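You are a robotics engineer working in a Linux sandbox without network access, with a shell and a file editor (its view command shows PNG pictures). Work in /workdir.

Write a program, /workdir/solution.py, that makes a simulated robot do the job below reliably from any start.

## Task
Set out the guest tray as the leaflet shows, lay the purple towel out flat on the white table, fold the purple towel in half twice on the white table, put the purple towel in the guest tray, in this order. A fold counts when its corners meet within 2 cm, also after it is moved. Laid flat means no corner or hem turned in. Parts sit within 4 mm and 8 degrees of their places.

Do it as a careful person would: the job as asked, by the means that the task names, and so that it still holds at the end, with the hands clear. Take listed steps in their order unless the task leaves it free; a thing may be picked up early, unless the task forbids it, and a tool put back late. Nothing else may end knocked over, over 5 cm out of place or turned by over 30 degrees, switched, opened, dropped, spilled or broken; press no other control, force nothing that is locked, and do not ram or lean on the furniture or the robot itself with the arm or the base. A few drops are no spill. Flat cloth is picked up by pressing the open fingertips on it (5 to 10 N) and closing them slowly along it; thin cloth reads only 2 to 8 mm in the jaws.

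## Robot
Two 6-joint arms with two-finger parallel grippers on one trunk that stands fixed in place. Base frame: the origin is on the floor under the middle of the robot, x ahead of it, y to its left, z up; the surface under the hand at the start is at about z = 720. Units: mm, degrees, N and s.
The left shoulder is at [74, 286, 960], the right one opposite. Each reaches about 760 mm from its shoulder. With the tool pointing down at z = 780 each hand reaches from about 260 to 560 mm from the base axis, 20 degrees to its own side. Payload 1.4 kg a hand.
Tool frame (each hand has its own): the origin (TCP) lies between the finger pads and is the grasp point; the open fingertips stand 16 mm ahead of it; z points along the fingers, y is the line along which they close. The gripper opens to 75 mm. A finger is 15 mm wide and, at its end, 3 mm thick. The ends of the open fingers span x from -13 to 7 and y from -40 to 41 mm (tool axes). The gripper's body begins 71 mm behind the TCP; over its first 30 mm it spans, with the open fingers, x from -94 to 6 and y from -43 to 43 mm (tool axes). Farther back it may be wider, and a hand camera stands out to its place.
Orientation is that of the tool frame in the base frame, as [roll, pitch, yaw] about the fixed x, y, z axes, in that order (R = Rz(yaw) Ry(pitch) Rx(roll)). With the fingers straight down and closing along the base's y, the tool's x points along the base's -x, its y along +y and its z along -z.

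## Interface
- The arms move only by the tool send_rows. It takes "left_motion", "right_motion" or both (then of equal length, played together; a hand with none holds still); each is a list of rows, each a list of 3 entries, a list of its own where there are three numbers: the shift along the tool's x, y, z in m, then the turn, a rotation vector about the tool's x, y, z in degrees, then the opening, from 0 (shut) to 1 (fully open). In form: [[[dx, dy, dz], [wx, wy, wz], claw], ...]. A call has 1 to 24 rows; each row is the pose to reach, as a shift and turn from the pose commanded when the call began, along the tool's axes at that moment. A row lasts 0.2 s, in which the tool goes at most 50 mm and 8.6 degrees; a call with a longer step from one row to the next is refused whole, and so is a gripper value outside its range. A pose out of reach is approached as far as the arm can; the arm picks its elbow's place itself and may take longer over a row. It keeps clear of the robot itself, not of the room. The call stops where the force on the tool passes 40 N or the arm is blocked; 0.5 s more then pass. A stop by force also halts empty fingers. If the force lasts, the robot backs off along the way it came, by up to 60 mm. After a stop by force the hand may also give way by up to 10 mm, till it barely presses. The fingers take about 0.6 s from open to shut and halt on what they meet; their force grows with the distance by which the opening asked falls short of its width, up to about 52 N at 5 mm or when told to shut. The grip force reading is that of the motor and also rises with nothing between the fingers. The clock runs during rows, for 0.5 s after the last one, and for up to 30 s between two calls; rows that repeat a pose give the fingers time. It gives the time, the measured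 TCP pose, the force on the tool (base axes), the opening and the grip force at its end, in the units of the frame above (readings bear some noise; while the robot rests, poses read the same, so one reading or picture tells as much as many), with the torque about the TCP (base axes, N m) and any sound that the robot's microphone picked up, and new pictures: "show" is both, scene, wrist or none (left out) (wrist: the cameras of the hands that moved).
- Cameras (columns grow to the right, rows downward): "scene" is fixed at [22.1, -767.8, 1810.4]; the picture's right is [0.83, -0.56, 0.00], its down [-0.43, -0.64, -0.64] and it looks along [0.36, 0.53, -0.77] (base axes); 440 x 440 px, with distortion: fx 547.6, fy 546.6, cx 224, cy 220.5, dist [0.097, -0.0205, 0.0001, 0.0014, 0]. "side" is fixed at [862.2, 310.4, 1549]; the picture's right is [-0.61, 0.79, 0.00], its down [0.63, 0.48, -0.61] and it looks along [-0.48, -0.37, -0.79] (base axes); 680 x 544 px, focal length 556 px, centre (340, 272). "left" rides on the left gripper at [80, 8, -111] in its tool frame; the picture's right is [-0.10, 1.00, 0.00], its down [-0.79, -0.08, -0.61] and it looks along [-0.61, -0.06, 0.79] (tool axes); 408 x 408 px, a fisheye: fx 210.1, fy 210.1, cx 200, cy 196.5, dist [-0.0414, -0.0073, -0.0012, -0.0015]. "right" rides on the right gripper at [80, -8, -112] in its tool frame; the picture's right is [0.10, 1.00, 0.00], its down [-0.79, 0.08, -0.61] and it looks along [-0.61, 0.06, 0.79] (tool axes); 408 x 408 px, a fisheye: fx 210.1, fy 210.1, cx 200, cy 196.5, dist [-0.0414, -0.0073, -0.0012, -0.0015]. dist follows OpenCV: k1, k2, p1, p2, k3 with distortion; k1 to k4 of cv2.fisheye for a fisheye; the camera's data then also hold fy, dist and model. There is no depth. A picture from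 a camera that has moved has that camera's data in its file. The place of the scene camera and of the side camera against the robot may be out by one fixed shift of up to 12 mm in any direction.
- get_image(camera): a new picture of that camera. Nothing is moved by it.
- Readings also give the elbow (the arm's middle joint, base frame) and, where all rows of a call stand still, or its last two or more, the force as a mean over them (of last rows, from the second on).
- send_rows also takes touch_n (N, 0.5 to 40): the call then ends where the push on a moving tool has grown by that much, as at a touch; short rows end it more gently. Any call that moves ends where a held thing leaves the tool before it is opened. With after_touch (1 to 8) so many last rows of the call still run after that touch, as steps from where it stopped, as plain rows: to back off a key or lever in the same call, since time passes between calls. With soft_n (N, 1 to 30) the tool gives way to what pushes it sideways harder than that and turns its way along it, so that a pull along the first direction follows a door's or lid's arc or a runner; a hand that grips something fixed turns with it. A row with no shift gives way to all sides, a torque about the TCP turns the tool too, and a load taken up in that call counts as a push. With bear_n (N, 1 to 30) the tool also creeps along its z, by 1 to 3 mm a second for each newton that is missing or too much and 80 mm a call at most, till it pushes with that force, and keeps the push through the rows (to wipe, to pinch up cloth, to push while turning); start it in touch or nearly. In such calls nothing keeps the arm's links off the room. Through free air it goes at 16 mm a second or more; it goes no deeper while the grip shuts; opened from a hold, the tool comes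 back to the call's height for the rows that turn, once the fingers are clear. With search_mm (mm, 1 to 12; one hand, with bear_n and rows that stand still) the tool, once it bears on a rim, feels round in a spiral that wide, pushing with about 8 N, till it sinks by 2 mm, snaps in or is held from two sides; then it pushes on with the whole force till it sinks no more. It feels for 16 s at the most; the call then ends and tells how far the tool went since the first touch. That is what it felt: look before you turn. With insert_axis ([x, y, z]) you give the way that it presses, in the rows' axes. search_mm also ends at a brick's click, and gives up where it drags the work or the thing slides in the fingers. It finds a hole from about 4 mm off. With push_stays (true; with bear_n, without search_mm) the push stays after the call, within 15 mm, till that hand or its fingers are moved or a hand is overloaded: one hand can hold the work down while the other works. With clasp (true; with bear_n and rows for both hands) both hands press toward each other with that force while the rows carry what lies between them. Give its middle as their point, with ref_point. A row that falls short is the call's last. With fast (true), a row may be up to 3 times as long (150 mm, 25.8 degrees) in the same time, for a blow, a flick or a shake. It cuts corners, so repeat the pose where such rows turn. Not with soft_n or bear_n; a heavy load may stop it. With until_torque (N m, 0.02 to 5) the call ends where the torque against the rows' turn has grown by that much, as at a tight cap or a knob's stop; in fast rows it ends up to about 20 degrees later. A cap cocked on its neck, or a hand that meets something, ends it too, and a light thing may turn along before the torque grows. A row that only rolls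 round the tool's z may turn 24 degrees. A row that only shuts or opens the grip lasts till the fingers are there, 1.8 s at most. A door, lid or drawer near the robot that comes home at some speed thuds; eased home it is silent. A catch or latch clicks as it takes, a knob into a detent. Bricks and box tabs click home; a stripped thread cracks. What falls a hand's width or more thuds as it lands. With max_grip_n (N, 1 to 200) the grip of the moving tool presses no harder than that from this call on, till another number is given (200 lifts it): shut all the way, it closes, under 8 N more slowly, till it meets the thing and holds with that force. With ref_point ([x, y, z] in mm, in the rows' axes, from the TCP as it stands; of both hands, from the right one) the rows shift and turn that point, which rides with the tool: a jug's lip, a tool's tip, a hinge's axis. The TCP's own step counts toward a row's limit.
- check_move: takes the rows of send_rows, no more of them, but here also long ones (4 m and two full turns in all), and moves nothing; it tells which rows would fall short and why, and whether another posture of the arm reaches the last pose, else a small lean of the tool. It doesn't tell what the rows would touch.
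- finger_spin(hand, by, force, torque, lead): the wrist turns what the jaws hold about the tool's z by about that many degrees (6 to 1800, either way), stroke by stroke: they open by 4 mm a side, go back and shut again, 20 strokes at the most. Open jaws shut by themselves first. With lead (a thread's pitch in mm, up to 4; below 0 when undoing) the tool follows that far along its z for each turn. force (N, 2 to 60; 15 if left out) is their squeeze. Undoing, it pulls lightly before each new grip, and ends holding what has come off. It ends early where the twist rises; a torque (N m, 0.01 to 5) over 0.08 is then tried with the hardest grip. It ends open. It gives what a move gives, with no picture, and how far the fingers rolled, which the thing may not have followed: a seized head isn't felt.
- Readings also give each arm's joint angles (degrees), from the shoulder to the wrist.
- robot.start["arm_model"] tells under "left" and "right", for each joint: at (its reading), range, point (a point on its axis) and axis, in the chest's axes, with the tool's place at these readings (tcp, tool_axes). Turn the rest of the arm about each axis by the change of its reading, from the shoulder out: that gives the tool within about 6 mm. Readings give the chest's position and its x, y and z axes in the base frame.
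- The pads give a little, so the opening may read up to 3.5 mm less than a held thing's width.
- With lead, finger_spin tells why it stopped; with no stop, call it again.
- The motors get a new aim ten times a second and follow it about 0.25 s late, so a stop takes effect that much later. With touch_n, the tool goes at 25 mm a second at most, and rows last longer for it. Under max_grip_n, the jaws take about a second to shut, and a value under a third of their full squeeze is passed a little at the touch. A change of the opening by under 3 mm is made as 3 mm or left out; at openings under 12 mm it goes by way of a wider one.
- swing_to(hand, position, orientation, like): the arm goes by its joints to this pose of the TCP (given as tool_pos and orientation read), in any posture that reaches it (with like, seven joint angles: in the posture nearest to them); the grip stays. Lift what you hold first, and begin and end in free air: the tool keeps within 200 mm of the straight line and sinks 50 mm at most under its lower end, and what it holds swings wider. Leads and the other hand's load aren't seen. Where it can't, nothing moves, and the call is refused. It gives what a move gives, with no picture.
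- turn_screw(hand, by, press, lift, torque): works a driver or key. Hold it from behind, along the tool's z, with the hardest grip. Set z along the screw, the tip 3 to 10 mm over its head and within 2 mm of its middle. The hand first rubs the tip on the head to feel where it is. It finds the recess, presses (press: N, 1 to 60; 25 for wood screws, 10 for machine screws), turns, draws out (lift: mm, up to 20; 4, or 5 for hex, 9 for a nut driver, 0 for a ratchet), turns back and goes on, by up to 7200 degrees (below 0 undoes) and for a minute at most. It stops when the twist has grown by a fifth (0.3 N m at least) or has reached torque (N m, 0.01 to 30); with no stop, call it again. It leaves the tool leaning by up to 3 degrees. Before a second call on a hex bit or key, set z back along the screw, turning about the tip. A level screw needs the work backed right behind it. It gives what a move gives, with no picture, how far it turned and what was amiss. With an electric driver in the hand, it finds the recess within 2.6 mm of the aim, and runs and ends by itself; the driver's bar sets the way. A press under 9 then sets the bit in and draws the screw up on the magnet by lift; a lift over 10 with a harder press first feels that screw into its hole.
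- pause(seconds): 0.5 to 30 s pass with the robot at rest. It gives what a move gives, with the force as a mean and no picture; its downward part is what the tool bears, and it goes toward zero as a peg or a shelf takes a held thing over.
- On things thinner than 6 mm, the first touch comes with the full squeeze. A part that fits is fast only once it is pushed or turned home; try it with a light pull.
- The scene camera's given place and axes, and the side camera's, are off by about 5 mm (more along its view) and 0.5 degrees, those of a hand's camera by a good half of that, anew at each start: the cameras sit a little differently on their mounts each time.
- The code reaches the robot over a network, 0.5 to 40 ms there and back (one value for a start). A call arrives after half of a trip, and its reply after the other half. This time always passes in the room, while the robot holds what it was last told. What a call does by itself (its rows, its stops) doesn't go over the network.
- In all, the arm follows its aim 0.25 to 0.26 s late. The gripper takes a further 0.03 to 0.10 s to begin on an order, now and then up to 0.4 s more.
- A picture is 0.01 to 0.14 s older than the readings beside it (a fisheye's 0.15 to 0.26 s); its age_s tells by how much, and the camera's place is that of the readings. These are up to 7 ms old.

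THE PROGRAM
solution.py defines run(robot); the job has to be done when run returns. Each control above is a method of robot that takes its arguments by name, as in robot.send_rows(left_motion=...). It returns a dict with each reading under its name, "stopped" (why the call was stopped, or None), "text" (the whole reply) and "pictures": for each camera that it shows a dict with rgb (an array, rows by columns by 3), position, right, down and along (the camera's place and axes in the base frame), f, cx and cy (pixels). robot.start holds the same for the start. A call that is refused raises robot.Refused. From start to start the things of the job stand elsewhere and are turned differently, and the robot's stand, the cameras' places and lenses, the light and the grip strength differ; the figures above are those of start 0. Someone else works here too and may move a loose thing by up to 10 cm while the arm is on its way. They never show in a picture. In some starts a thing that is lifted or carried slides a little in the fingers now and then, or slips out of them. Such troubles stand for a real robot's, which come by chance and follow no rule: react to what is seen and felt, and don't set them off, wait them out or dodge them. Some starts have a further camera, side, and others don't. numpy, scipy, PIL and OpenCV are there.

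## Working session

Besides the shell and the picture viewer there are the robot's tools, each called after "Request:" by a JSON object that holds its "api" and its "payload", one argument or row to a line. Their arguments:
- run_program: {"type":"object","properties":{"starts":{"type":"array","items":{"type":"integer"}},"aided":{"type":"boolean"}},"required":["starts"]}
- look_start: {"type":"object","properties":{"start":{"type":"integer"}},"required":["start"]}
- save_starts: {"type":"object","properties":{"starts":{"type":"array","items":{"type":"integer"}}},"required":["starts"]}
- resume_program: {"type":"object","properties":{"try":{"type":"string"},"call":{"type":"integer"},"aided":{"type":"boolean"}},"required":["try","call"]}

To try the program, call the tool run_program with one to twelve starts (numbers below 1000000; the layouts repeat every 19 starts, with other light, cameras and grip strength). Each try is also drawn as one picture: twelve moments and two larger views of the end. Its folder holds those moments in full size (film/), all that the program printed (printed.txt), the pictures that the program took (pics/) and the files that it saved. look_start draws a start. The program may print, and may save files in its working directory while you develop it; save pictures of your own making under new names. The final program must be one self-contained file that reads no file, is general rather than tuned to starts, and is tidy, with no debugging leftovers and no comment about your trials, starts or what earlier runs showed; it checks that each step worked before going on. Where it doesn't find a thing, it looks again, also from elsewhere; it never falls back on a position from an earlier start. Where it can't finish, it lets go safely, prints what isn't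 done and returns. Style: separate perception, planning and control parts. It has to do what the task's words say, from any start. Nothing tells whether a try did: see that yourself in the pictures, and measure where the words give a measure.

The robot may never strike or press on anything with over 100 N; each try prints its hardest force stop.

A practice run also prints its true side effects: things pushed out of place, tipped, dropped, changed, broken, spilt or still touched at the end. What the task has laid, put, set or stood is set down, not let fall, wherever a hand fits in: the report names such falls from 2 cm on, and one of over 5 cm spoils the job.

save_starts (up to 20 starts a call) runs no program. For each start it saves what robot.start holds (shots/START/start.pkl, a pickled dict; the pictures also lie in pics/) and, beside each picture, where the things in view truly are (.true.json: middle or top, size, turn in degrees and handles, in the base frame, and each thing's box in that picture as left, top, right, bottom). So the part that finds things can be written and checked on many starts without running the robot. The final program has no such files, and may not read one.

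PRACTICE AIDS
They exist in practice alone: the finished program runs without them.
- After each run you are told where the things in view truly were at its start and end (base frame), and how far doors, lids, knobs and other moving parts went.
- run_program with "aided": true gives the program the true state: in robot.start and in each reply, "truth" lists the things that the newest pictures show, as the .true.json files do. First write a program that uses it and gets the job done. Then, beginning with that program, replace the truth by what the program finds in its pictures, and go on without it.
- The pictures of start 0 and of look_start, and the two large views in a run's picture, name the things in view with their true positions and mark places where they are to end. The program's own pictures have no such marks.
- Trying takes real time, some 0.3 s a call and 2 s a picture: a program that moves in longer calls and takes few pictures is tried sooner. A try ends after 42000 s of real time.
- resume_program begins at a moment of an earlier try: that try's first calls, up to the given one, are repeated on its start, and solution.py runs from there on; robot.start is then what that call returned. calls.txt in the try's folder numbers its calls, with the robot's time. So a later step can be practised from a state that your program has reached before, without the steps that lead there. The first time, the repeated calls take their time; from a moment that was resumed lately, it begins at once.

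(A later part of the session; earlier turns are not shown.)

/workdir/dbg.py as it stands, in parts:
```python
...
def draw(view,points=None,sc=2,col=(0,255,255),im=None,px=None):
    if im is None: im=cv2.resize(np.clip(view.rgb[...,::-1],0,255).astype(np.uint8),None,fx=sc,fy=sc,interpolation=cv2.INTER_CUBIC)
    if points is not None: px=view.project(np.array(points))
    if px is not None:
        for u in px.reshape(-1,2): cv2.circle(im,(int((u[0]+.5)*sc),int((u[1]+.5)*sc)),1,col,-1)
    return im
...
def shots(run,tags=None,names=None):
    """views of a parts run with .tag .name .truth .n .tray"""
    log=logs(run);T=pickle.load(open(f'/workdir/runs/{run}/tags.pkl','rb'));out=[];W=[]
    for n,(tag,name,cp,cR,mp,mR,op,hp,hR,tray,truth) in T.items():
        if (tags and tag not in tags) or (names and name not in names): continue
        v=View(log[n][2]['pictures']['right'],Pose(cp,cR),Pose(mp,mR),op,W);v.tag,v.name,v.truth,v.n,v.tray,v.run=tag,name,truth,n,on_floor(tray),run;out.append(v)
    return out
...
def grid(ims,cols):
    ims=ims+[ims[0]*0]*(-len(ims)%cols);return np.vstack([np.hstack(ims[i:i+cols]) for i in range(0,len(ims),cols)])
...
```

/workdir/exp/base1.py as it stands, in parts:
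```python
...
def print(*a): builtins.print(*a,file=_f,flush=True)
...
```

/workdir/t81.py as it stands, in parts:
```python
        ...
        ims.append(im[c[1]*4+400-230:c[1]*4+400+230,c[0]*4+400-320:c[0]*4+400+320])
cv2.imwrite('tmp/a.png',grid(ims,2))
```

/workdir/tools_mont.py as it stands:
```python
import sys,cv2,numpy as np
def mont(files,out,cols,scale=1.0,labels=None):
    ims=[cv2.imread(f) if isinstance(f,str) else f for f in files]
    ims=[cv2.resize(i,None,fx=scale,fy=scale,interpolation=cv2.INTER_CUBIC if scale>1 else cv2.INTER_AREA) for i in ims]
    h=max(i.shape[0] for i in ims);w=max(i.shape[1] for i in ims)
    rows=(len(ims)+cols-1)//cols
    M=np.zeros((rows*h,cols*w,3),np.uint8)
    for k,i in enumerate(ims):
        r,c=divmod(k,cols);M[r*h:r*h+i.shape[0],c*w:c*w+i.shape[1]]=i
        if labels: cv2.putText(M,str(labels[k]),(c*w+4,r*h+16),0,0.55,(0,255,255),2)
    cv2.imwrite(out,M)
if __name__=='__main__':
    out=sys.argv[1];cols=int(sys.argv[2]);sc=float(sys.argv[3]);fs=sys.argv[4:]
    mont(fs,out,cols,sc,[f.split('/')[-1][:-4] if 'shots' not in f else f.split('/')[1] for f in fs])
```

```bash
cd /workdir && sed -n 139,230p runs/030_start8/out.txt | grep -v "locate\|reach" | cut -c1-190; echo; sed -n 131,160p runs/030_start14/out.txt | grep -v "locate\|reach" | cut -c1-190
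```

```text
#166 t=252 w=957 plan soap dish hand -87 0 16.0 to [291,-276,734] 0
#168 t=256 w=967   watch soap dish [6,-3,0] | err [1,-1,0] seat [34,-97,-6] tilt 0
#170 t=258 w=973   watch soap dish [-1,8,0] | err [0,0,0] seat [34,-97,-6] tilt 0
#173 t=262 w=988 shut 3.4 [-3,0,0] | err [0,0,0] seat [34,-97,-6] tilt 0
#177 t=267 w=1013   load 110 143 [-8,-376,220] bias [-6,6,-1] | err [1,-1,-1] seat [0,-1,33] tilt 0
#178 t=269 w=1021   ease [-5,-4,1,3,0,0]
#179 t=269 w=1023   load 80 124 [-13,-377,222] bias [-7,6,0] | err [1,-2,-1] seat [0,0,16] tilt 0
#180 t=270 w=1031   ease [-5,1,-6,-2,5,2]
#181 t=270 w=1032 hover | err [2,-3,6] seat [-1,1,8] tilt 2
#182 t=272 w=1041 down 2.3 [4,-5] [-1,-1,7]
#183 t=273 w=1050 down 2.3 [4,-5] [-1,-1,6]
#184 t=274 w=1056 open 18.7 | err [0,-1,0] seat [0,1,0] tilt 5
#188 t=281 w=1082 check 195 229 | err [0,-1,0] seat [0,1,0] tilt 5
#188 t=281 w=1082   seat soap dish [-2,0,17] 6.5 0
#188 t=281 w=1082 TROUBLE the soap dish doesn't sit in its place
#194 t=290 w=1117   seat shampoo bottle [-1,3,0] 0.0 -1
#194 t=290 w=1117   seat conditioner bottle [-5,5,0] 0.0 0
#194 t=290 w=1117   seat body wash bottle [-11,4,0] 0.0 0
#194 t=290 w=1117   seat lotion bottle [-14,16,0] 0.0 -3
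#194 t=290 w=1117 FOUND soap dish [291.0, -275.0, 744.0] tilt 5 (array([-0.1, -1.8,  2.4]), 3)
#195 t=290 w=1121 plan soap dish hand -90 3 26.0 to [291,-276,734] 0
#197 t=295 w=1133   watch soap dish [-3,13,-28] | err [0,-1,-1] seat [0,1,0] tilt 5
#199 t=296 w=1139   watch soap dish [1,0,-2] | err [0,-1,-1] seat [0,1,0] tilt 5
#203 t=302 w=1165 shut 3.4 [11,-6,2] | err [1,-1,-1] seat [-1,1,0] tilt 5
#207 t=306 w=1186   load 109 140 [-10,-376,218] bias [-5,4,-5] | err [1,-1,-1] seat [1,0,33] tilt 1
#208 t=308 w=1195   ease [-11,3,-7,-1,3,0]
#209 t=308 w=1197   load 82 127 [-16,-377,218] bias [-2,5,0] | err [0,-2,-2] seat [-1,1,15] tilt 1
#210 t=310 w=1205   ease [6,-7,4,0,1,1]
#211 t=311 w=1213   ease [15,1,1,-2,-4,-1]
#212 t=313 w=1220   ease [-14,11,-8,1,2,0]
#213 t=314 w=1227   ease [7,6,2,0,-3,0]
#214 t=314 w=1229 hover | err [-2,-4,5] seat [1,3,8] tilt 1
#215 t=316 w=1238 down 2.7 [-20,-3] [-1,0,8]
#217 t=317 w=1247   load 79 120 [-14,-378,218] bias [-1,-5,4] | err [1,-2,-1] seat [-5,3,14] tilt 1
#218 t=319 w=1255   ease [45,-11,33,2,-10,-2]
#219 t=320 w=1261   ease [-1,-1,-2,-2,1,2]
#220 t=320 w=1262 hover | err [-4,0,3] seat [0,1,9] tilt 2
#221 t=322 w=1272 down -0.6 [-23,-2] [1,-1,5]
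#222 t=323 w=1278 down -0.6 [-24,-2] [1,0,4]
#223 t=324 w=1282 open 18.0 | err [0,-2,-2] seat [-2,1,0] tilt 4
#227 t=331 w=1302 check 205 245 | err [0,-2,-3] seat [-2,1,0] tilt 4
#227 t=331 w=1302   seat soap dish [-20,-1,17] 4.4 0
#228 t=331 w=1303 plan soap hand -94 24 75.0 to [291,-276,739] 0
#230 t=336 w=1318   watch soap [-11,-16,0] | err [-2,-3,0] seat [-25,-188,-11] tilt 0
#232 t=338 w=1326   watch soap [8,-3,0] | err [-1,-3,0] seat [-25,-188,-11] tilt 0
#235 t=342 w=1336 shut 61.5 [-5,-5,0] | err [0,-3,-1] seat [-26,-188,-11] tilt 0
#239 t=347 w=1357   load 78 88 [-82,-1,210] bias [-12,4,-4] | err [0,-1,4] seat [0,-2,41] tilt 1
#240 t=349 w=1363   ease [2,8,2,3,-3,1]
#241 t=349 w=1365   load 85 87 [-102,-2,249] bias [-3,-2,3] | err [0,0,-1] seat [1,1,11] tilt 3
#242 t=351 w=1370   ease [1,2,-10,-3,1,-1]
#243 t=351 w=1371 hover | err [1,0,-2] seat [0,1,13] tilt 2
#244 t=353 w=1376 down 4.0 [-21,6] [0,0,2]
#245 t=354 w=1382 down 2.6 [-19,44] [0,-1,6]
#246 t=355 w=1386 open 74.5 | err [2,-1,0] seat [-4,5,0] tilt 4
#248 t=357 w=1392   seat soap [-37,43,-4] 3.7 0
#250 t=362 w=1406 check 137 137 | err [2,-1,0] seat [-4,5,0] tilt 4
#250 t=362 w=1406   seat soap [-36,43,3] 4.0 0
#250 t=362 w=1406 TROUBLE the soap doesn't sit in its place
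#256 t=372 w=1431   seat shampoo bottle [-3,4,0] 0.0 -2
#256 t=372 w=1431   seat conditioner bottle [-4,4,0] 0.0 2
#256 t=372 w=1431   seat body wash bottle [-13,8,0] 0.0 1
#256 t=372 w=1431   seat lotion bottle [-18,18,0] 0.0 -1
#256 t=372 w=1432   seat soap dish [-50,6,0] 0.0 -1
#256 t=372 w=1432 FOUND soap [287.0, -271.0, 753.0] tilt 4 (array([-0.2, -0.1, -2.5]), 7)
#257 t=372 w=1435 plan soap hand -90 7 75.0 to [291,-276,739] 0
#259 t=377 w=1446   watch soap [7,-17,-1] | err [0,-2,-3] seat [-4,5,0] tilt 4
#261 t=379 w=1451   watch soap [1,1,2] | err [0,-1,-2] seat [-4,5,0] tilt 4
#263 t=382 w=1458 shut 61.5 [6,-11,4] | err [1,-1,-2] seat [-5,5,1] tilt 4
#267 t=386 w=1471   load 96 96 [-7,0,305] bias [2,2,-7] | err [0,-2,-2] seat [0,2,40] tilt 2
#268 t=388 w=1477   ease [-13,2,-10,1,-2,-1]
#269 t=388 w=1479   load 60 84 [1,0,282] bias [2,0,-8] | err [1,-1,1] seat [-2,2,17] tilt 2
#270 t=390 w=1484   ease [6,-3,4,0,1,0]
#271 t=391 w=1488   ease [13,-3,5,-1,-3,0]
#272 t=393 w=1492   ease [9,-6,1,-2,-1,0]
#273 t=394 w=1496   ease [1,2,-4,0,2,1]
#274 t=394 w=1497 hover | err [-1,0,5] seat [0,1,13] tilt 2

#161 t=241 w=1071 plan soap dish hand -88 0 26.0 to [291,-276,734] 0
#164 t=249 w=1103   watch soap dish [-1,-6,0] | err [0,-1,0] seat [34,-97,-6] tilt 0
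#166 t=251 w=1112   watch soap dish [3,5,0] | err [0,0,0] seat [34,-97,-6] tilt 0
#171 t=258 w=1145 shut 3.4 [7,-6,1] | err [1,0,0] seat [33,-97,-6] tilt 0
#175 t=263 w=1174   load 118 140 [-12,-377,219] bias [-5,9,1] | err [1,-1,-1] seat [0,-1,31] tilt 1
#176 t=265 w=1182   ease [-13,-4,-12,-2,0,0]
#177 t=265 w=1183   load 93 126 [-15,-377,221] bias [-3,8,-2] | err [0,-2,-1] seat [-1,0,14] tilt 1
#178 t=267 w=1192   ease [12,1,-1,-2,-1,0]
#179 t=268 w=1199   ease [0,9,19,2,1,2]
#180 t=270 w=1208   ease [11,-1,-6,0,-2,-2]
#181 t=271 w=1218   ease [-2,0,6,1,2,1]
#182 t=271 w=1219 hover | err [-1,-4,4] seat [0,2,9] tilt 0
#183 t=273 w=1229 down 3.2 [-13,-3] [-1,-2,9]
#185 t=274 w=1238   load 85 118 [-11,-378,216] bias [4,6,8] | err [0,-1,-1] seat [-3,2,13] tilt 1
#186 t=276 w=1248   ease [28,0,26,0,-10,0]
#187 t=277 w=1257   ease [0,0,-3,0,0,0]
#188 t=277 w=1258 hover | err [-4,0,4] seat [1,1,9] tilt 1
#189 t=279 w=1271 down 3.1 [-35,2] [0,-2,8]
#191 t=280 w=1280   load 84 118 [-11,-379,220] bias [11,6,12] | err [-2,-1,-2] seat [-3,1,14] tilt 1
#192 t=282 w=1289   ease [32,-5,21,1,-8,-4]
#193 t=283 w=1298   ease [-8,-10,-8,-1,2,2]
#194 t=285 w=1308   ease [-4,-6,0,0,1,-1]
#195 t=286 w=1318   ease [2,6,-10,0,-1,0]
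#196 t=286 w=1319 hover | err [-8,-2,4] seat [3,2,9] tilt 1
#197 t=288 w=1329 down 2.0 [-13,1] [-1,-2,8]
#198 t=289 w=1337 down 2.0 [-13,2] [-2,-2,6]
#199 t=290 w=1342 open 17.7 | err [0,0,1] seat [1,1,0] tilt 5
#203 t=297 w=1369 check 199 224 | err [0,0,1] seat [1,1,0] tilt 5
#203 t=297 w=1369   seat soap dish [12,6,25] 6.7 0
#203 t=297 w=1369 TROUBLE the soap dish doesn't sit in its place
```

```bash
cd /workdir && cat exp/dev.py dbg.py t80.py
```

```text
# ---------------------------------------------------------------- development harness
import os, pickle, builtins, traceback
np.set_printoptions(precision=1, suppress=True, linewidth=220)
START = int(os.getcwd().split('start')[-1].split('_')[0]) if 'start' in os.getcwd() else 0
VARIANT = START // 19
_out = open('out.txt', 'w') if 'runs' in os.getcwd() else None
def say(*a): builtins.print(*a, file=_out, flush=True)
def wall():
    open('.t', 'w').write('x'); return os.stat('.t').st_mtime
class Recorder:
    def __init__(s, robot):
        s.robot = robot; s.start = robot.start; s.Refused = robot.Refused; s.truth = {}; s.n = 0; s.t0 = wall(); s.f = open('log.pkl', 'wb'); s.clock = 0
        s.keep('start', {}, robot.start)
    def keep(s, name, kw, res):
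        for t in res.get('truth', []): s.truth[t['name']] = t
        s.clock = res.get('clock', s.clock)
        pickle.dump((name, kw, res), s.f); s.f.flush(); return res
    def __getattr__(s, name):
        def call(**kw):
            s.n += 1
            res = s.keep(name, kw, getattr(s.robot, name)(**kw))
            odd = [f'{k}:{str(v)[:70]}' for k, v in res.items() if ('short' in k or 'sound' in k or 'reach' in k) and v]
            if res.get('stopped') or odd: say(f'   #{s.n} t={s.clock}', (res.get('stopped') or '')[:90], odd or '')
            return res
        return call
    def mark(s, *a): say(f'#{s.n} t={s.clock:.0f} w={wall() - s.t0:.0f}', *a)
    def state(s, body, scene):
        pickle.dump(dict(n=s.n, tray=(scene.tray.p, scene.tray.R), board=(scene.board.p, scene.board.R), truth=s.truth, start={k: v for k, v in s.start.items()},
                         **{a.side: (a.aim.pose.p, a.aim.pose.R, a.aim.opening, a.aim.press, a.aim.slack, a.model.errors, a.model.sightings, a.mount.p, a.mount.R) for a in (body.left, body.right)}), open(f'state{s.n}.pkl', 'wb'))
    def towel(s, tag='', cam=None):
        if cam: s.get_image(camera=cam)
        t = s.truth['purple towel']; C = np.array(t['own_corners'])
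        s.mark('TOWEL', tag, C.astype(int).tolist(), 'sides', np.linalg.norm(C - np.roll(C, -1, 0), axis=1).astype(int), 'top', t['top_z'], 'open', t['lies_open']); return C
REC = []
def fmt(a):
    if isinstance(a, (tuple, list)) and any(isinstance(b, np.ndarray) for b in a): return ' '.join(fmt(b) for b in a) + ' |'
    return str(np.round(a).astype(int).tolist()).replace(' ', '') if isinstance(a, np.ndarray) else str(a).replace(', ', ',')
NAMES={'shampoo bottle':'small shampoo bottle','conditioner bottle':'small conditioner bottle','body wash bottle':'small body wash bottle','lotion bottle':'small lotion bottle','soap dish':'china soap dish','soap':'guest soap','jar':'cotton pad jar','lid':'wooden jar lid'}
def trace(*a, truth=False, part=None):
    t = REC[0].truth.get('purple towel') if truth else None; more = ['TRUE', fmt(np.array(t['own_corners'])), t['lies_open']] if t else []
    if part is not None and NAMES[part.name] in REC[0].truth:
        q = REC[0].truth[NAMES[part.name]]; T = REC[0].truth['bamboo guest tray']['centre']; c = at_height(q['centre'], q['foot_top_z'][0])
        more = ['| err', fmt(part.pose.outward(UP * part.shape.height / 2) - q['centre']), 'seat', fmt(c - at_height(T, 0) - part.seat), 'tilt', q['tilt']]
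    REC[0].mark(*[fmt(round(b, 1) if isinstance(b, float) else b) for b in a], *more)
def keep_tags(rec, scene):
    tags = {}; look = scene.look
    def tagged(arm):
        v = look(arm); import sys; f = sys._getframe(2); w = f.f_locals.get('self'); p = f.f_locals.get('wanted') or f.f_locals.get('part') or getattr(w, 'load', None)
        if arm.side == 'right':
            tags[rec.n] = (f.f_code.co_name, p and p.name, v.camera.p, v.camera.R, v.mount.p, v.mount.R, v.opening, arm.pose.p, arm.pose.R, scene.tray.p, dict(rec.truth)); pickle.dump(tags, open('tags.pkl', 'wb'))
        return v
    scene.look = tagged
def begin(robot, teach=('left', 'right')):
    rec = Recorder(robot); REC[:] = [rec]; body = Body(rec); scene = Scene(body); L, R = body.left, body.right
    if rec.truth:
        t = rec.truth['bamboo guest tray']['centre']; scene.tray = on_floor(t); scene.board = scene.tray @ on_floor(BOARD_MIDDLE)
    rec.fake = getattr(type(robot), 'fake', False)
    if rec.fake: scene.sight_tray = lambda arm: True; scene.look = lambda arm: arm.picture()
    scene.find_tray(); T = scene.tray.p
    def P(x, y, z, *a): return Pose((T[0] + x, T[1] + y, z), hand_axes(*a))
    if 'left' in teach:
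        scene.teach(L, [in_reach(L.model, (T[0] + x, T[1] + y, z), yaw, lean) for x, y, z, yaw, lean in ((-20, 150, 890, -70, 10), (70, 130, 860, -20, 15), (20, 110, 900, 50, 0))])
    L.move(Pose((330, max(T[1] + 450, 250), 930), hand_axes(0, 10)))
    if 'right' in teach:
        scene.teach(R, [in_reach(R.model, (T[0] + x, T[1] + y, z), yaw, lean) for x, y, z, yaw, lean in ((0, -120, 930, 0, 10), (0, -60, 880, -60, 0), (20, 0, 880, 30, 20), (-30, 130, 880, 80, 25))])
    rec.mark('taught')
    return rec, body, scene, L, R
def resumed(robot, path):
    S = pickle.load(open(path, 'rb')); now = robot.start; rec = Recorder(robot); REC[:] = [rec]; rec.start = S['start']; rec.truth = {**S['truth'], **rec.truth}; rec.fake = False
    body = Body(rec); scene = Scene(body); scene.tray = Pose(*S['tray']); scene.board = Pose(*S['board'])
    for a in (body.left, body.right):
        v = S[a.side]; a.aim = Aim(Pose(v[0], v[1]), v[2], slack=v[4]); a.model.errors, a.model.sightings, a.mount = v[5], v[6], Pose(v[7], v[8])
    body.pause(0.5)
    return rec, body, scene, body.left, body.right
def run(robot):
    try: experiment(robot)
    except Exception: say('CRASH', *[l.split(', ', 1)[-1][:150] for l in traceback.format_exc().split('\n')[1:] if l.startswith('  File') or not l.startswith(' ')][-6:]); builtins.print('failed, see out.txt')
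from lib import *
import pickle,glob
from tools_mont import mont
np.set_printoptions(precision=1,suppress=True,linewidth=220)
def logs(run):
    f=open(glob.glob(f'/workdir/runs/{run}/log.pkl')[0],'rb');out=[]
    while True:
        try: out.append(pickle.load(f))
        except Exception: return out
class Done(Exception): pass
class Replay:
    Refused=Done
    def __init__(s,run): s.log=logs(run);s.start=s.log[0][2];s.n=0
    def __getattr__(s,name):
        def call(**kw):
            s.n+=1
            if s.n>=len(s.log) or s.log[s.n][0]!=name: raise Done(f'{s.n} {name}')
            return s.log[s.n][2]
        return call
def draw(view,points=None,sc=2,col=(0,255,255),im=None,px=None):
    if im is None: im=cv2.resize(np.clip(view.rgb[...,::-1],0,255).astype(np.uint8),None,fx=sc,fy=sc,interpolation=cv2.INTER_CUBIC)
    if points is not None: px=view.project(np.array(points))
    if px is not None:
        for u in px.reshape(-1,2): cv2.circle(im,(int((u[0]+.5)*sc),int((u[1]+.5)*sc)),1,col,-1)
    return im
def views(run):
    """[(n, side, View, true corners, hand pose)] of a run that began with begin()"""
    import os
    fn=f'/workdir/tmp/v_{run}.pkl';log=logs(run)
    rp=Replay(run);body=Body(rp);scene=Scene(body);truth={}
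    def tr(res):
        for t in res.get('truth',[]): truth[t['name']]=t
    tr(log[0][2])
    if os.path.exists(fn): saved=pickle.load(open(fn,'rb'))
    else:
        if truth: scene.tray=on_floor(truth['bamboo guest tray']['centre']);scene.board=scene.tray@on_floor(BOARD_MIDDLE)
        for n,(name,kw,res) in enumerate(log[:17]):
            if name=='get_image' and kw['camera'] in('left','right'):
                rp.n=n-1;scene.sight_tray(getattr(body,kw['camera']))
            elif n and 'clock' in res and 'left_tool_pos' in res: body.take(res)
        saved={a.side:(a.model.errors,a.mount.p,a.mount.R) for a in(body.left,body.right)};pickle.dump(saved,open(fn,'wb'))
    for a in(body.left,body.right): a.model.errors=saved[a.side][0];a.mount=Pose(*saved[a.side][1:])
    out=[]
    for n,(name,kw,res) in enumerate(log):
        tr(res)
        if 'left_joint angles' in res and name!='get_image': body.take(res)
        if n>8 and name=='get_image' and kw['camera'] in('left','right'):
            a=getattr(body,kw['camera']);rp.n=n-1
            out.append((n,a.side,a.picture(),np.array(truth['purple towel']['own_corners']) if truth else None,a.pose))
    return out
def topdown(v,x0,x1,y0,y1,z=724,res=1.0):
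    X,Y=np.meshgrid(np.arange(x1,x0,-res),np.arange(y1,y0,-res),indexing='ij');px=v.project(np.stack([X,Y,X*0+z],-1))
    im=np.clip(sample(v.rgb,px),0,255)*(0.3+0.7*v.shows(px))[...,None]
    return np.ascontiguousarray(im[...,::-1].astype(np.uint8)),(lambda p:(int((y1-p[1])/res),int((x1-p[0])/res)))
NAMES={'shampoo bottle':'small shampoo bottle','conditioner bottle':'small conditioner bottle','body wash bottle':'small body wash bottle','lotion bottle':'small lotion bottle','soap dish':'china soap dish','soap':'guest soap','jar':'cotton pad jar','lid':'wooden jar lid'}
def shots(run,tags=None,names=None):
    """views of a parts run with .tag .name .truth .n .tray"""
    log=logs(run);T=pickle.load(open(f'/workdir/runs/{run}/tags.pkl','rb'));out=[];W=[]
    for n,(tag,name,cp,cR,mp,mR,op,hp,hR,tray,truth) in T.items():
        if (tags and tag not in tags) or (names and name not in names): continue
        v=View(log[n][2]['pictures']['right'],Pose(cp,cR),Pose(mp,mR),op,W);v.tag,v.name,v.truth,v.n,v.tray,v.run=tag,name,truth,n,on_floor(tray),run;out.append(v)
    return out
def true_pose(v,name):
    t=v.truth[NAMES[name]];return on_floor(t['centre'],t['yaw']+90,t['foot_top_z'][0])
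def grid(ims,cols):
    ims=ims+[ims[0]*0]*(-len(ims)%cols);return np.vstack([np.hstack(ims[i:i+cols]) for i in range(0,len(ims),cols)])
class Sc:
    def __init__(s,v): s.tray=v.tray;s.board=v.tray@on_floor(BOARD_MIDDLE)
def true_parts(v):
    parts=leaflet_parts()
    for p in parts: p.pose=true_pose(v,p.name)
    return parts
def outline(v,part,pose,im=None,col=(0,255,255),sc=2):
    return draw(v,pose.outward(silhouette(part.shape,pose.inward(v.camera.p),3/210)[0]),sc=sc,im=im,col=col)
import re,sys,glob,collections,numpy as np
run=sys.argv[1];S=collections.defaultdict(list);E=collections.defaultdict(list);H=collections.defaultdict(list)
for d in sorted(glob.glob(f'runs/{run}_start*'),key=lambda d:int(d.split('start')[1])):
    name=None;n=0;k=d.split('start')[1];hov=None
    for l in open(d+'/out.txt'):
        m=re.search(r' plan (.*) hand',l)
        if m: name=m[1].split()[-1];n=0
        m=re.search(r'hover \| err \S+ seat (\S+)',l)
        if m: hov=eval(m[1])
        m=re.search(r' down (\S+)',l)
        if m: n+=1;H[name].append((hov[:2],float(m[1])))
        if ' open ' in l and n: S[name].append(n);n=0
for k in S: print(k,collections.Counter(S[k]))
for k in ('dish','jar','lid'): print(k,' '.join(f'{h[0]},{h[1]}:{z:.0f}' for h,z in H[k]))
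```

```bash
cd /workdir && cat > t86.py <<'E'
import re,sys,glob
for run in sys.argv[2:]:
  for d in sorted(glob.glob(f'runs/{run}_start*'),key=lambda d:int(d.split('start')[1])):
    name=None;o=[]
    for l in open(d+'/out.txt'):
        m=re.search(r' plan (.*) hand (\S+) (\S+)',l)
        if m: name=m[1].split()[-1]
        if name!=sys.argv[1]: continue
        m=re.search(r'hover \| err \S+ seat (\S+) tilt (\d+)',l)
        if m: o.append('H'+m[1])
        m=re.search(r' down (\S+)',l)
        if m: o.append(m[1])
        m=re.search(r' open \S+ \| err \S+ seat (\S+) tilt (\d+)',l)
        if m: o.append('=>'+m[1]+'t'+m[2]+' ;')
    print(d[5:],*o)
E
python t86.py dish 028 030; grep -n "DISH_FRAME\|JAR_RING\|BOTTLE_RINGS" src/b_shapes.py; cat src/b_shapes.py
```

```text
028_start2 H[-1,0,8] 0.0 =>[-4,1,0]t4 ; H[0,2,5] 0.4 =>[-1,1,0]t4 ;
028_start3 H[2,-2,10] -1.6 =>[-1,0,0]t0 ;
028_start5 H[-1,1,8] 2.9 H[-3,0,6] 4.5 H[2,-1,10] -1.3 =>[1,1,0]t0 ;
028_start6 H[0,0,7] -0.9 =>[-1,0,0]t0 ;
028_start7 H[0,-1,7] 3.5 H[2,0,7] -0.2 =>[-1,0,0]t0 ;
028_start8 H[1,0,9] -1.6 =>[-1,1,0]t0 ;
028_start10 H[1,-1,10] 0.6 =>[-2,0,0]t4 ; H[-1,-1,9] -0.3 =>[-4,0,0]t4 ;
028_start11
028_start12 H[2,6,5] 5.9 H[1,6,5] 3.5 H[1,6,5] 3.5 H[-2,6,0] 4.4 H[5,1,4] =>[89,-97,-6]t0 ; H[2,-7,5] 8.2 =>[100,-114,-6]t0 ; H[0,-7,9] 10.3 =>[104,-114,-6]t0 ; H[0,-6,0] =>[79,-113,-6]t0 ;
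028_start13 H[0,0,8] -1.1 =>[0,0,0]t0 ;
028_start16 H[1,1,9] -1.1 =>[-1,0,0]t0 ;
028_start17 H[0,0,8] -1.2 =>[-1,0,0]t0 ;
030_start0
030_start1
030_start4
030_start6
030_start8 H[-1,1,8] 2.3 2.3 =>[0,1,0]t5 ; H[1,3,8] 2.7 H[0,1,9] -0.6 -0.6 =>[-2,1,0]t4 ;
030_start10 H[2,0,8] -0.8 -0.9 =>[-5,1,0]t4 ; H[0,1,9] 3.4 H[1,1,10] 2.8 H[1,1,8] 3.3 H[2,3,10] 2.4 2.4 =>[-1,2,0]t5 ; H[1,1,9] -1.3 -1.3 =>[-2,2,0]t0 ;
030_start12 H[0,2,9] 2.8 H[1,0,9] -0.7 -0.7 =>[-1,0,0]t0 ;
030_start14 H[0,2,9] 3.2 H[1,1,9] 3.1 H[3,2,9] 2.0 2.0 =>[1,1,0]t5 ; H[-1,0,9] -0.8 -0.8 =>[-4,0,0]t4 ; H[1,2,10] 2.6 H[1,2,8] 1.9 1.9 =>[-3,2,0]t7 ; H[0,3,10] 2.8 H[2,3,10] 1.2 1.2 =>[0,2,0]t5 ;
030_start15 H[1,1,9] -2.5 -2.5 =>[1,0,0]t0 ;
030_start18 H[-1,2,7] -1.1 -1.2 =>[-3,2,0]t4 ; H[-2,1,8] 1.1 1.1 =>[-2,1,0]t4 ;
16:BOTTLE_RINGS = [vec(x, -61.5) for x in (96.0, 32.0, -32.0, -96.0)]
17:JAR_RING = vec(63.8, -114.1)
18:DISH_FRAME = vec(-63.8, -114.2)


# =============================================================================
# Known shapes (mm). The world frame is the base frame, levelled on the tray.
# =============================================================================

TABLE = 720.0
BOARD = 728.0
TRAY_FLOOR = 734.0
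TRAY_TOP = 754.0

# In the tray's frame: its middle is the origin, and the towel bay is on the +y side.
TRAY_HALF = vec(134.0, 153.0)
TRAY_WALL = 6.0
DIVIDER_Y = -36.1
BOTTLE_RINGS = [vec(x, -61.5) for x in (96.0, 32.0, -32.0, -96.0)]
JAR_RING = vec(63.8, -114.1)
DISH_FRAME = vec(-63.8, -114.2)
BAY = vec(0.0, 57.0)
BOARD_MIDDLE = vec(-10.3, -77.3)
BOARD_HALF = vec(165.0, 240.0)

# In the tool frame, with y counted from a finger's pad.
FULL_OPENING = 75.0
FINGERTIP = 16.0
FINGER_Z = vec(14.0, 6.0, -4.0, -16.0, -28.0, -40.0, -60.0)
FINGER_BACK_X = vec(-7.1, -14.5, -21.6, -29.1, -36.2, -45.0, -80.0)
FINGER_OUTER_Y = vec(-0.3, 2.3, 4.0, 6.1, 11.1, 16.1, 24.5)
FINGER_FRONT_X = 9.5
FINGER_END = vec(5.85, 1.5, FINGERTIP)

TOWEL_LENGTH = 410.0
TOWEL_WIDTH = 270.0
STRIPE_PITCH = TOWEL_LENGTH / 6
STRIPE_WIDTH = 8.0
LAYER = 4.5
```

```bash
cd /workdir && grep -H "left the tool\|slipped" runs/02[678]_start*/out.txt runs/030_start*/out.txt | cut -c1-150; ls runs/028_start10; cat runs/028_start10/printed.txt | tail -20
```

```text
runs/026_start1/out.txt:   #29 t=45.0 stopped in row 4 (right hand): the held thing left the tool; the commanded pose is now the 
runs/026_start15/out.txt:   #170 t=181.4 stopped in row 3 (right hand): the held thing left the tool; the commanded pose is now the 
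runs/027_start1/out.txt:   #145 t=259.4 stopped in row 4 (right hand): the held thing left the tool; the commanded pose is now the 
runs/027_start1/out.txt:#145 t=259 w=963 TROUBLE a move of the right hand ended early (stopped in row 4 (right hand): the held thing left the tool; th
runs/027_start1/out.txt:   #294 t=537.6 stopped in row 4 (right hand): the held thing left the tool; the commanded pose is now the 
runs/027_start1/out.txt:#294 t=538 w=2249 TROUBLE a move of the right hand ended early (stopped in row 4 (right hand): the held thing left the tool; t
runs/027_start15/out.txt:   #135 t=223.8 stopped in row 1 (right hand): the held thing left the tool; the commanded pose is now the 
runs/027_start15/out.txt:#135 t=224 w=835 TROUBLE a move of the right hand ended early (stopped in row 1 (right hand): the held thing left the tool; t
runs/027_start18/out.txt:   #68 t=126.9 stopped in row 6 (right hand): the held thing left the tool; the commanded pose is now the 
runs/027_start18/out.txt:#68 t=127 w=393 TROUBLE a move of the right hand ended early (stopped in row 6 (right hand): the held thing left the tool; th
runs/028_start11/out.txt:   #111 t=161.4 stopped in row 21 (right hand): the held thing left the tool; the commanded pose is now th 
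runs/028_start11/out.txt:#111 t=161 w=543 TROUBLE the lotion bottle has slipped out of the fingers
runs/028_start17/out.txt:   #55 t=86.6 stopped in row 4 (right hand): the held thing left the tool; the commanded pose is now the 
runs/028_start17/out.txt:#55 t=87 w=288 TROUBLE the conditioner bottle has slipped out of the fingers
runs/028_start6/out.txt:   #90 t=127.7 stopped in row 5 (right hand): the held thing left the tool; the commanded pose is now the 
runs/028_start6/out.txt:#90 t=128 w=409 TROUBLE the body wash bottle has slipped out of the fingers
runs/028_start7/out.txt:   #229 t=326.7 stopped in row 9 (right hand): the held thing left the tool; the commanded pose is now the 
runs/028_start7/out.txt:#229 t=327 w=1097 TROUBLE the lid has slipped out of the fingers
runs/030_start15/out.txt:   #276 t=390.1 stopped in row 1 (right hand): the held thing left the tool; the commanded pose is now the 
runs/030_start15/out.txt:#276 t=390 w=1408 TROUBLE the conditioner bottle has slipped out of the fingers
runs/030_start15/out.txt:   #457 t=662.5 stopped in row 3 (right hand): the held thing left the tool; the commanded pose is now the 
runs/030_start15/out.txt:#457 t=662 w=2270 TROUBLE the soap dish has slipped out of the fingers
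calls.txt
film
film.png
log.pkl
out.txt
pics
printed.txt
solution.py
tags.pkl
Trying again: the soap dish doesn't sit in its place.
Trying again: the soap dish doesn't sit in its place.
Trying again: the fingers met something at the soap dish.
Trying again: the fingers have no room at the soap dish.
Trying again: the fingers met something at the soap dish.
failed, see out.txt
```

```bash
cd /workdir && for s in 0 1 4 6 10 12 15; do echo == $s; grep "FOUND\|TROUBLE\|CRASH\|DONE\|plan" runs/030_start$s/out.txt | cut -c1-150 | awk '{k=$0; sub(/^#[0-9]+ t=[0-9]+ w=[0-9]+ /,"",k); if(!(k in seen)){seen[k]=1; print $2,k}}' | head -32; done
```

```text
== 0
t=23 plan shampoo bottle hand -120 0 60.0 to [501,-174,734] 0
t=45 TROUBLE DROPPED shampoo bottle at 12/14
t=55 plan shampoo bottle hand 14 8 60.0 to [501,-174,734] 0
t=91 plan conditioner bottle hand 46 8 60.0 to [437,-174,734] 0
t=125 plan body wash bottle hand -118 0 60.0 to [373,-174,734] 0
t=149 TROUBLE DROPPED body wash bottle at 16/25
t=158 FOUND body wash bottle [436.0, -328.0, 744.0] tilt 90 (array([ 0.6, -0.7, -0.6]), 91)
t=158 FOUND lotion bottle [493.0, -366.0, 744.0] tilt 90 (array([ 1.1, -0.6, -1.2]), 92)
t=158 TROUBLE the fingers have no room at the body wash bottle
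t=173 FOUND body wash bottle [436.0, -328.0, 744.0] tilt 90 (array([ 0.5, -0.7, -0.5]), 92)
t=173 FOUND lotion bottle [493.0, -366.0, 744.0] tilt 90 (array([ 1.3, -0.6, -1.3]), 93)
t=185 FOUND body wash bottle [436.0, -328.0, 744.0] tilt 90 (array([ 0.5, -0.8, -0.8]), 92)
t=185 FOUND lotion bottle [493.0, -366.0, 744.0] tilt 90 (array([ 1.1, -0.7, -1.4]), 93)
t=196 FOUND body wash bottle [436.0, -328.0, 744.0] tilt 90 (array([ 0.7, -0.8, -1.4]), 92)
t=196 FOUND lotion bottle [493.0, -366.0, 744.0] tilt 90 (array([ 1.4, -0.7, -1.6]), 92)
t=208 FOUND body wash bottle [436.0, -328.0, 744.0] tilt 90 (array([ 0.5, -0.6, -0.5]), 92)
t=208 FOUND lotion bottle [493.0, -366.0, 744.0] tilt 90 (array([ 1.1, -0.4, -1.1]), 93)
t=220 FOUND body wash bottle [436.0, -328.0, 744.0] tilt 90 (array([ 0.4, -0.7, -0.8]), 92)
t=220 FOUND lotion bottle [493.0, -366.0, 744.0] tilt 90 (array([ 0.8, -0.6, -0.8]), 93)
line CRASH line 2289, in run line 2329, in experiment line 1763, in set_out lotion bottle, soap dish, soap, jar, lid 
== 1
t=24 plan shampoo bottle hand 15 0 60.0 to [451,-174,734] 0
t=63 plan conditioner bottle hand 76 0 60.0 to [387,-174,734] 0
t=83 TROUBLE DROPPED conditioner bottle at 9/18
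t=93 FOUND conditioner bottle [424.0, -316.0, 744.0] tilt 90 (array([ 1.7,  0.3, -2.9]), 94)
t=93 TROUBLE the fingers have no room at the conditioner bottle
t=108 FOUND conditioner bottle [424.0, -316.0, 744.0] tilt 90 (array([ 1.2,  0.5, -2.4]), 94)
t=119 FOUND conditioner bottle [424.0, -316.0, 744.0] tilt 90 (array([ 0.9, -0.2, -1.9]), 92)
t=131 FOUND conditioner bottle [424.0, -316.0, 744.0] tilt 90 (array([ 0.4, -0.3, -1.6]), 91)
t=142 FOUND conditioner bottle [424.0, -316.0, 744.0] tilt 90 (array([ 0.6, -0.3, -1.6]), 91)
t=154 FOUND conditioner bottle [424.0, -316.0, 744.0] tilt 90 (array([ 0.9,  0.1, -2. ]), 92)
t=165 FOUND conditioner bottle [424.0, -316.0, 744.0] tilt 90 (array([ 0.8, -0.3, -1.6]), 92)
line CRASH line 2289, in run line 2329, in experiment line 1763, in set_out body wash bottle, lotion bottle, soap dish, soap, jar, lid 
== 4
t=24 plan shampoo bottle hand -90 0 46.0 to [451,-224,734] 0
t=48 TROUBLE DROPPED shampoo bottle at 18/24
t=58 FOUND shampoo bottle [371.0, -275.0, 755.0] tilt 105 (array([ 0.2,  1. , -1.9]), 106)
t=58 plan shampoo bottle hand -37 32 46.0 to [457,-439,744] 0
t=86 plan shampoo bottle hand 0 30 60.0 to [451,-224,734] 0
t=116 plan conditioner bottle hand 87 0 60.0 to [387,-224,734] 0
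t=151 plan body wash bottle hand -25 8 60.0 to [323,-224,734] 0
t=175 TROUBLE DROPPED body wash bottle at 17/17
t=186 FOUND body wash bottle [304.0, -291.0, 751.0] tilt 96 (array([-0.2,  0.3, -1.1]), 98)
t=186 plan body wash bottle hand 8 10 60.0 to [497,-439,744] 0
t=206 TROUBLE the body wash bottle isn't in the fingers
t=217 FOUND body wash bottle [304.0, -291.0, 751.0] tilt 96 (array([ 0.1, -0.8, -0.3]), 98)
t=217 plan body wash bottle hand 5 10 60.0 to [497,-439,744] 1
t=248 FOUND body wash bottle [303.0, -292.0, 751.0] tilt 96 (array([ 0.5, -1.3, -0.6]), 98)
t=248 plan body wash bottle hand -1 8 60.0 to [497,-439,744] 0
t=277 FOUND body wash bottle [303.0, -292.0, 751.0] tilt 96 (array([-0. , -1.2, -0.9]), 98)
t=277 plan body wash bottle hand 0 13 60.0 to [497,-439,744] 1
t=309 FOUND body wash bottle [302.0, -291.0, 751.0] tilt 96 (array([ 0.6, -1.8, -1.6]), 97)
t=309 plan body wash bottle hand -1 23 60.0 to [497,-439,744] 4
t=338 FOUND body wash bottle [302.0, -290.0, 751.0] tilt 96 (array([ 0.5, -2.8, -1.4]), 98)
t=338 plan body wash bottle hand -1 9 60.0 to [497,-439,744] 7
line CRASH line 2289, in run line 2329, in experiment line 1763, in set_out lotion bottle, soap dish, soap, jar, lid 
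== 6
t=24 plan shampoo bottle hand -93 0 46.0 to [451,-224,734] 0
t=46 TROUBLE DROPPED shampoo bottle at 7/14
t=82 FOUND shampoo bottle [393.0, -446.0, 744.0] tilt 90 (array([ 0.3, -1.9, -3.4]), 93)
t=82 TROUBLE the fingers have no room at the shampoo bottle
t=92 FOUND shampoo bottle [393.0, -446.0, 744.0] tilt 90 (array([ 0.3, -1.5, -2.4]), 93)
t=104 FOUND shampoo bottle [393.0, -446.0, 744.0] tilt 90 (array([ 0.3, -1.5, -3. ]), 93)
t=116 FOUND shampoo bottle [393.0, -446.0, 744.0] tilt 90 (array([ 0. , -1.4, -2.8]), 93)
t=127 FOUND shampoo bottle [393.0, -446.0, 744.0] tilt 90 (array([ 0.4, -1.5, -3.4]), 93)
t=139 FOUND shampoo bottle [393.0, -446.0, 744.0] tilt 90 (array([ 0.3, -1.6, -3. ]), 93)
t=150 FOUND shampoo bottle [393.0, -446.0, 744.0] tilt 90 (array([ 0.4, -1.8, -2.8]), 93)
line CRASH line 2289, in run line 2329, in experiment line 1763, in set_out conditioner bottle, body wash bottle, lotion bottle, soap dish, soap, jar, lid 
== 10
t=23 plan shampoo bottle hand 15 0 60.0 to [451,-274,734] 0
t=49 TROUBLE DROPPED shampoo bottle at 15/19
t=60 FOUND shampoo bottle [426.0, -284.0, 762.0] tilt 86 (array([ 1.1,  2.1, -2.2]), 86)
t=60 plan shampoo bottle hand -93 26 46.0 to [451,-274,734] 0
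t=92 TROUBLE a move of the right hand ended early (stopped in row 3 (right hand): the force on the tool passed its limit at 44 N (the readin
t=151 plan conditioner bottle hand 60 0 60.0 to [387,-274,734] 0
t=180 plan body wash bottle hand 62 0 60.0 to [323,-274,734] 0
t=204 TROUBLE DROPPED body wash bottle at 17/17
t=214 plan body wash bottle hand 1 0 60.0 to [323,-274,734] 0
t=247 plan lotion bottle hand -13 0 60.0 to [259,-274,734] 0
t=282 plan soap dish hand -88 0 26.0 to [291,-326,734] 0
t=320 TROUBLE the soap dish doesn't sit in its place
t=330 FOUND soap dish [286.0, -325.0, 745.0] tilt 4 (array([-0.1, -1.3,  2.4]), 4)
t=330 plan soap dish hand -89 4 26.0 to [291,-326,734] 0
t=393 FOUND soap dish [289.0, -324.0, 745.0] tilt 5 (array([ 1.2, -0.5,  1.8]), 8)
t=393 plan soap dish hand -89 8 26.0 to [291,-326,734] 0
t=427 plan soap hand -92 0 75.0 to [291,-326,739] 0
t=444 TROUBLE DROPPED soap at 4/12
t=455 plan soap hand -91 0 75.0 to [291,-326,739] 0
t=483 plan jar hand -43 0 72.0 to [419,-326,734] 0
t=514 plan lid hand 44 0 62.0 to [419,-326,784] 0
t=565 DONE
== 12
t=25 plan shampoo bottle hand -90 0 60.0 to [451,-224,734] 0
t=50 TROUBLE DROPPED shampoo bottle at 15/24
t=60 plan shampoo bottle hand 92 8 46.0 to [451,-224,734] 1
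t=95 plan conditioner bottle hand 60 0 60.0 to [387,-224,734] 0
t=128 plan body wash bottle hand -72 0 60.0 to [323,-224,734] 0
t=152 TROUBLE DROPPED body wash bottle at 6/22
t=162 plan body wash bottle hand -2 0 60.0 to [323,-224,734] 0
t=197 plan lotion bottle hand -16 0 60.0 to [259,-224,734] 0
t=235 plan soap dish hand -88 0 26.0 to [291,-276,734] 0
t=277 plan soap hand -91 0 75.0 to [291,-276,739] 0
t=303 plan jar hand -33 0 72.0 to [419,-276,734] 0
t=321 TROUBLE DROPPED jar at 14/14
t=332 plan jar hand -73 0 72.0 to [419,-276,734] 0
t=360 plan lid hand 62 0 62.0 to [419,-276,784] 1
t=412 DONE
== 15
t=24 plan shampoo bottle hand -30 8 60.0 to [501,-274,734] 0
t=69 plan conditioner bottle hand 88 0 60.0 to [437,-274,734] 0
t=96 TROUBLE DROPPED conditioner bottle at 11/11
t=107 FOUND conditioner bottle [486.0, -334.0, 760.0] tilt 75 (array([-0.3,  0.4,  0.4]), 80)
t=107 plan conditioner bottle hand -24 5 46.0 to [505,-452,744] 0
t=137 plan conditioner bottle hand 90 0 46.0 to [505,-452,744] 0
t=159 plan conditioner bottle hand 90 1 46.0 to [465,-447,744] 0
t=187 plan conditioner bottle hand -90 0 46.0 to [465,-447,744] 0
t=210 plan conditioner bottle hand -90 15 46.0 to [465,-447,744] 0
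t=348 plan conditioner bottle hand -90 16 46.0 to [465,-447,744] 0
t=390 TROUBLE the conditioner bottle has slipped out of the fingers
t=402 FOUND conditioner bottle [458.0, -491.0, 743.0] tilt 90 (array([ 0.5,  0.2, -0.1]), 96)
t=402 plan conditioner bottle hand 92 6 60.0 to [465,-532,744] 0
t=440 plan conditioner bottle hand -90 15 46.0 to [507,-489,744] 0
t=465 plan conditioner bottle hand 0 32 46.0 to [437,-274,734] 0
t=501 plan body wash bottle hand -17 24 60.0 to [373,-274,734] 0
t=569 plan lotion bottle hand -25 0 60.0 to [309,-274,734] 0
t=591 TROUBLE DROPPED lotion bottle at 17/24
t=602 plan lotion bottle hand -89 0 60.0 to [309,-274,734] 0
t=647 plan soap dish hand -88 0 26.0 to [341,-326,734] 0
t=662 TROUBLE the soap dish has slipped out of the fingers
t=705 plan soap hand -92 0 75.0 to [341,-326,739] 0
t=736 plan jar hand -34 0 72.0 to [469,-326,734] 0
t=770 plan lid hand -33 0 62.0 to [469,-326,784] 0
t=788 TROUBLE DROPPED lid at 9/12
t=798 FOUND lid [351.0, -380.0, 748.0] tilt 53 (array([ 0.5, -1.1,  2. ]), 52)
t=798 plan lid hand -83 23 72.0 to [469,-326,784] 0
t=816 TROUBLE the lid isn't in the fingers
t=828 FOUND lid [351.0, -380.0, 748.0] tilt 53 (array([ 0.6, -1.1,  2. ]), 51)
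t=836 FOUND lid [351.0, -380.0, 748.0] tilt 53 (array([ 0.5, -1.3,  2.9]), 53)
line CRASH line 2289, in run line 2329, in experiment line 1763, in set_out <run_path>.Trouble: these aren't in their places: lid 
```

```bash
cd /workdir && cat > t87.py <<'E'
from dbg import *
import sys
ims=[]
for a in sys.argv[1:]:
    run,k=a.split(':');V=shots(run,['survey']);v=V[int(k)]
    im=draw(v,sc=2)[60:660,100:720].copy();cv2.putText(im,f'{run} #{v.n}',(5,20),0,.6,(0,0,255),2);ims.append(im)
cv2.imwrite('tmp/a.png',grid(ims,3))
E
python t87.py 030_start0:-2 030_start1:-2 030_start6:-2 030_start4:-2 030_start15:-2 030_start10:4
```

```text
(no output)
```

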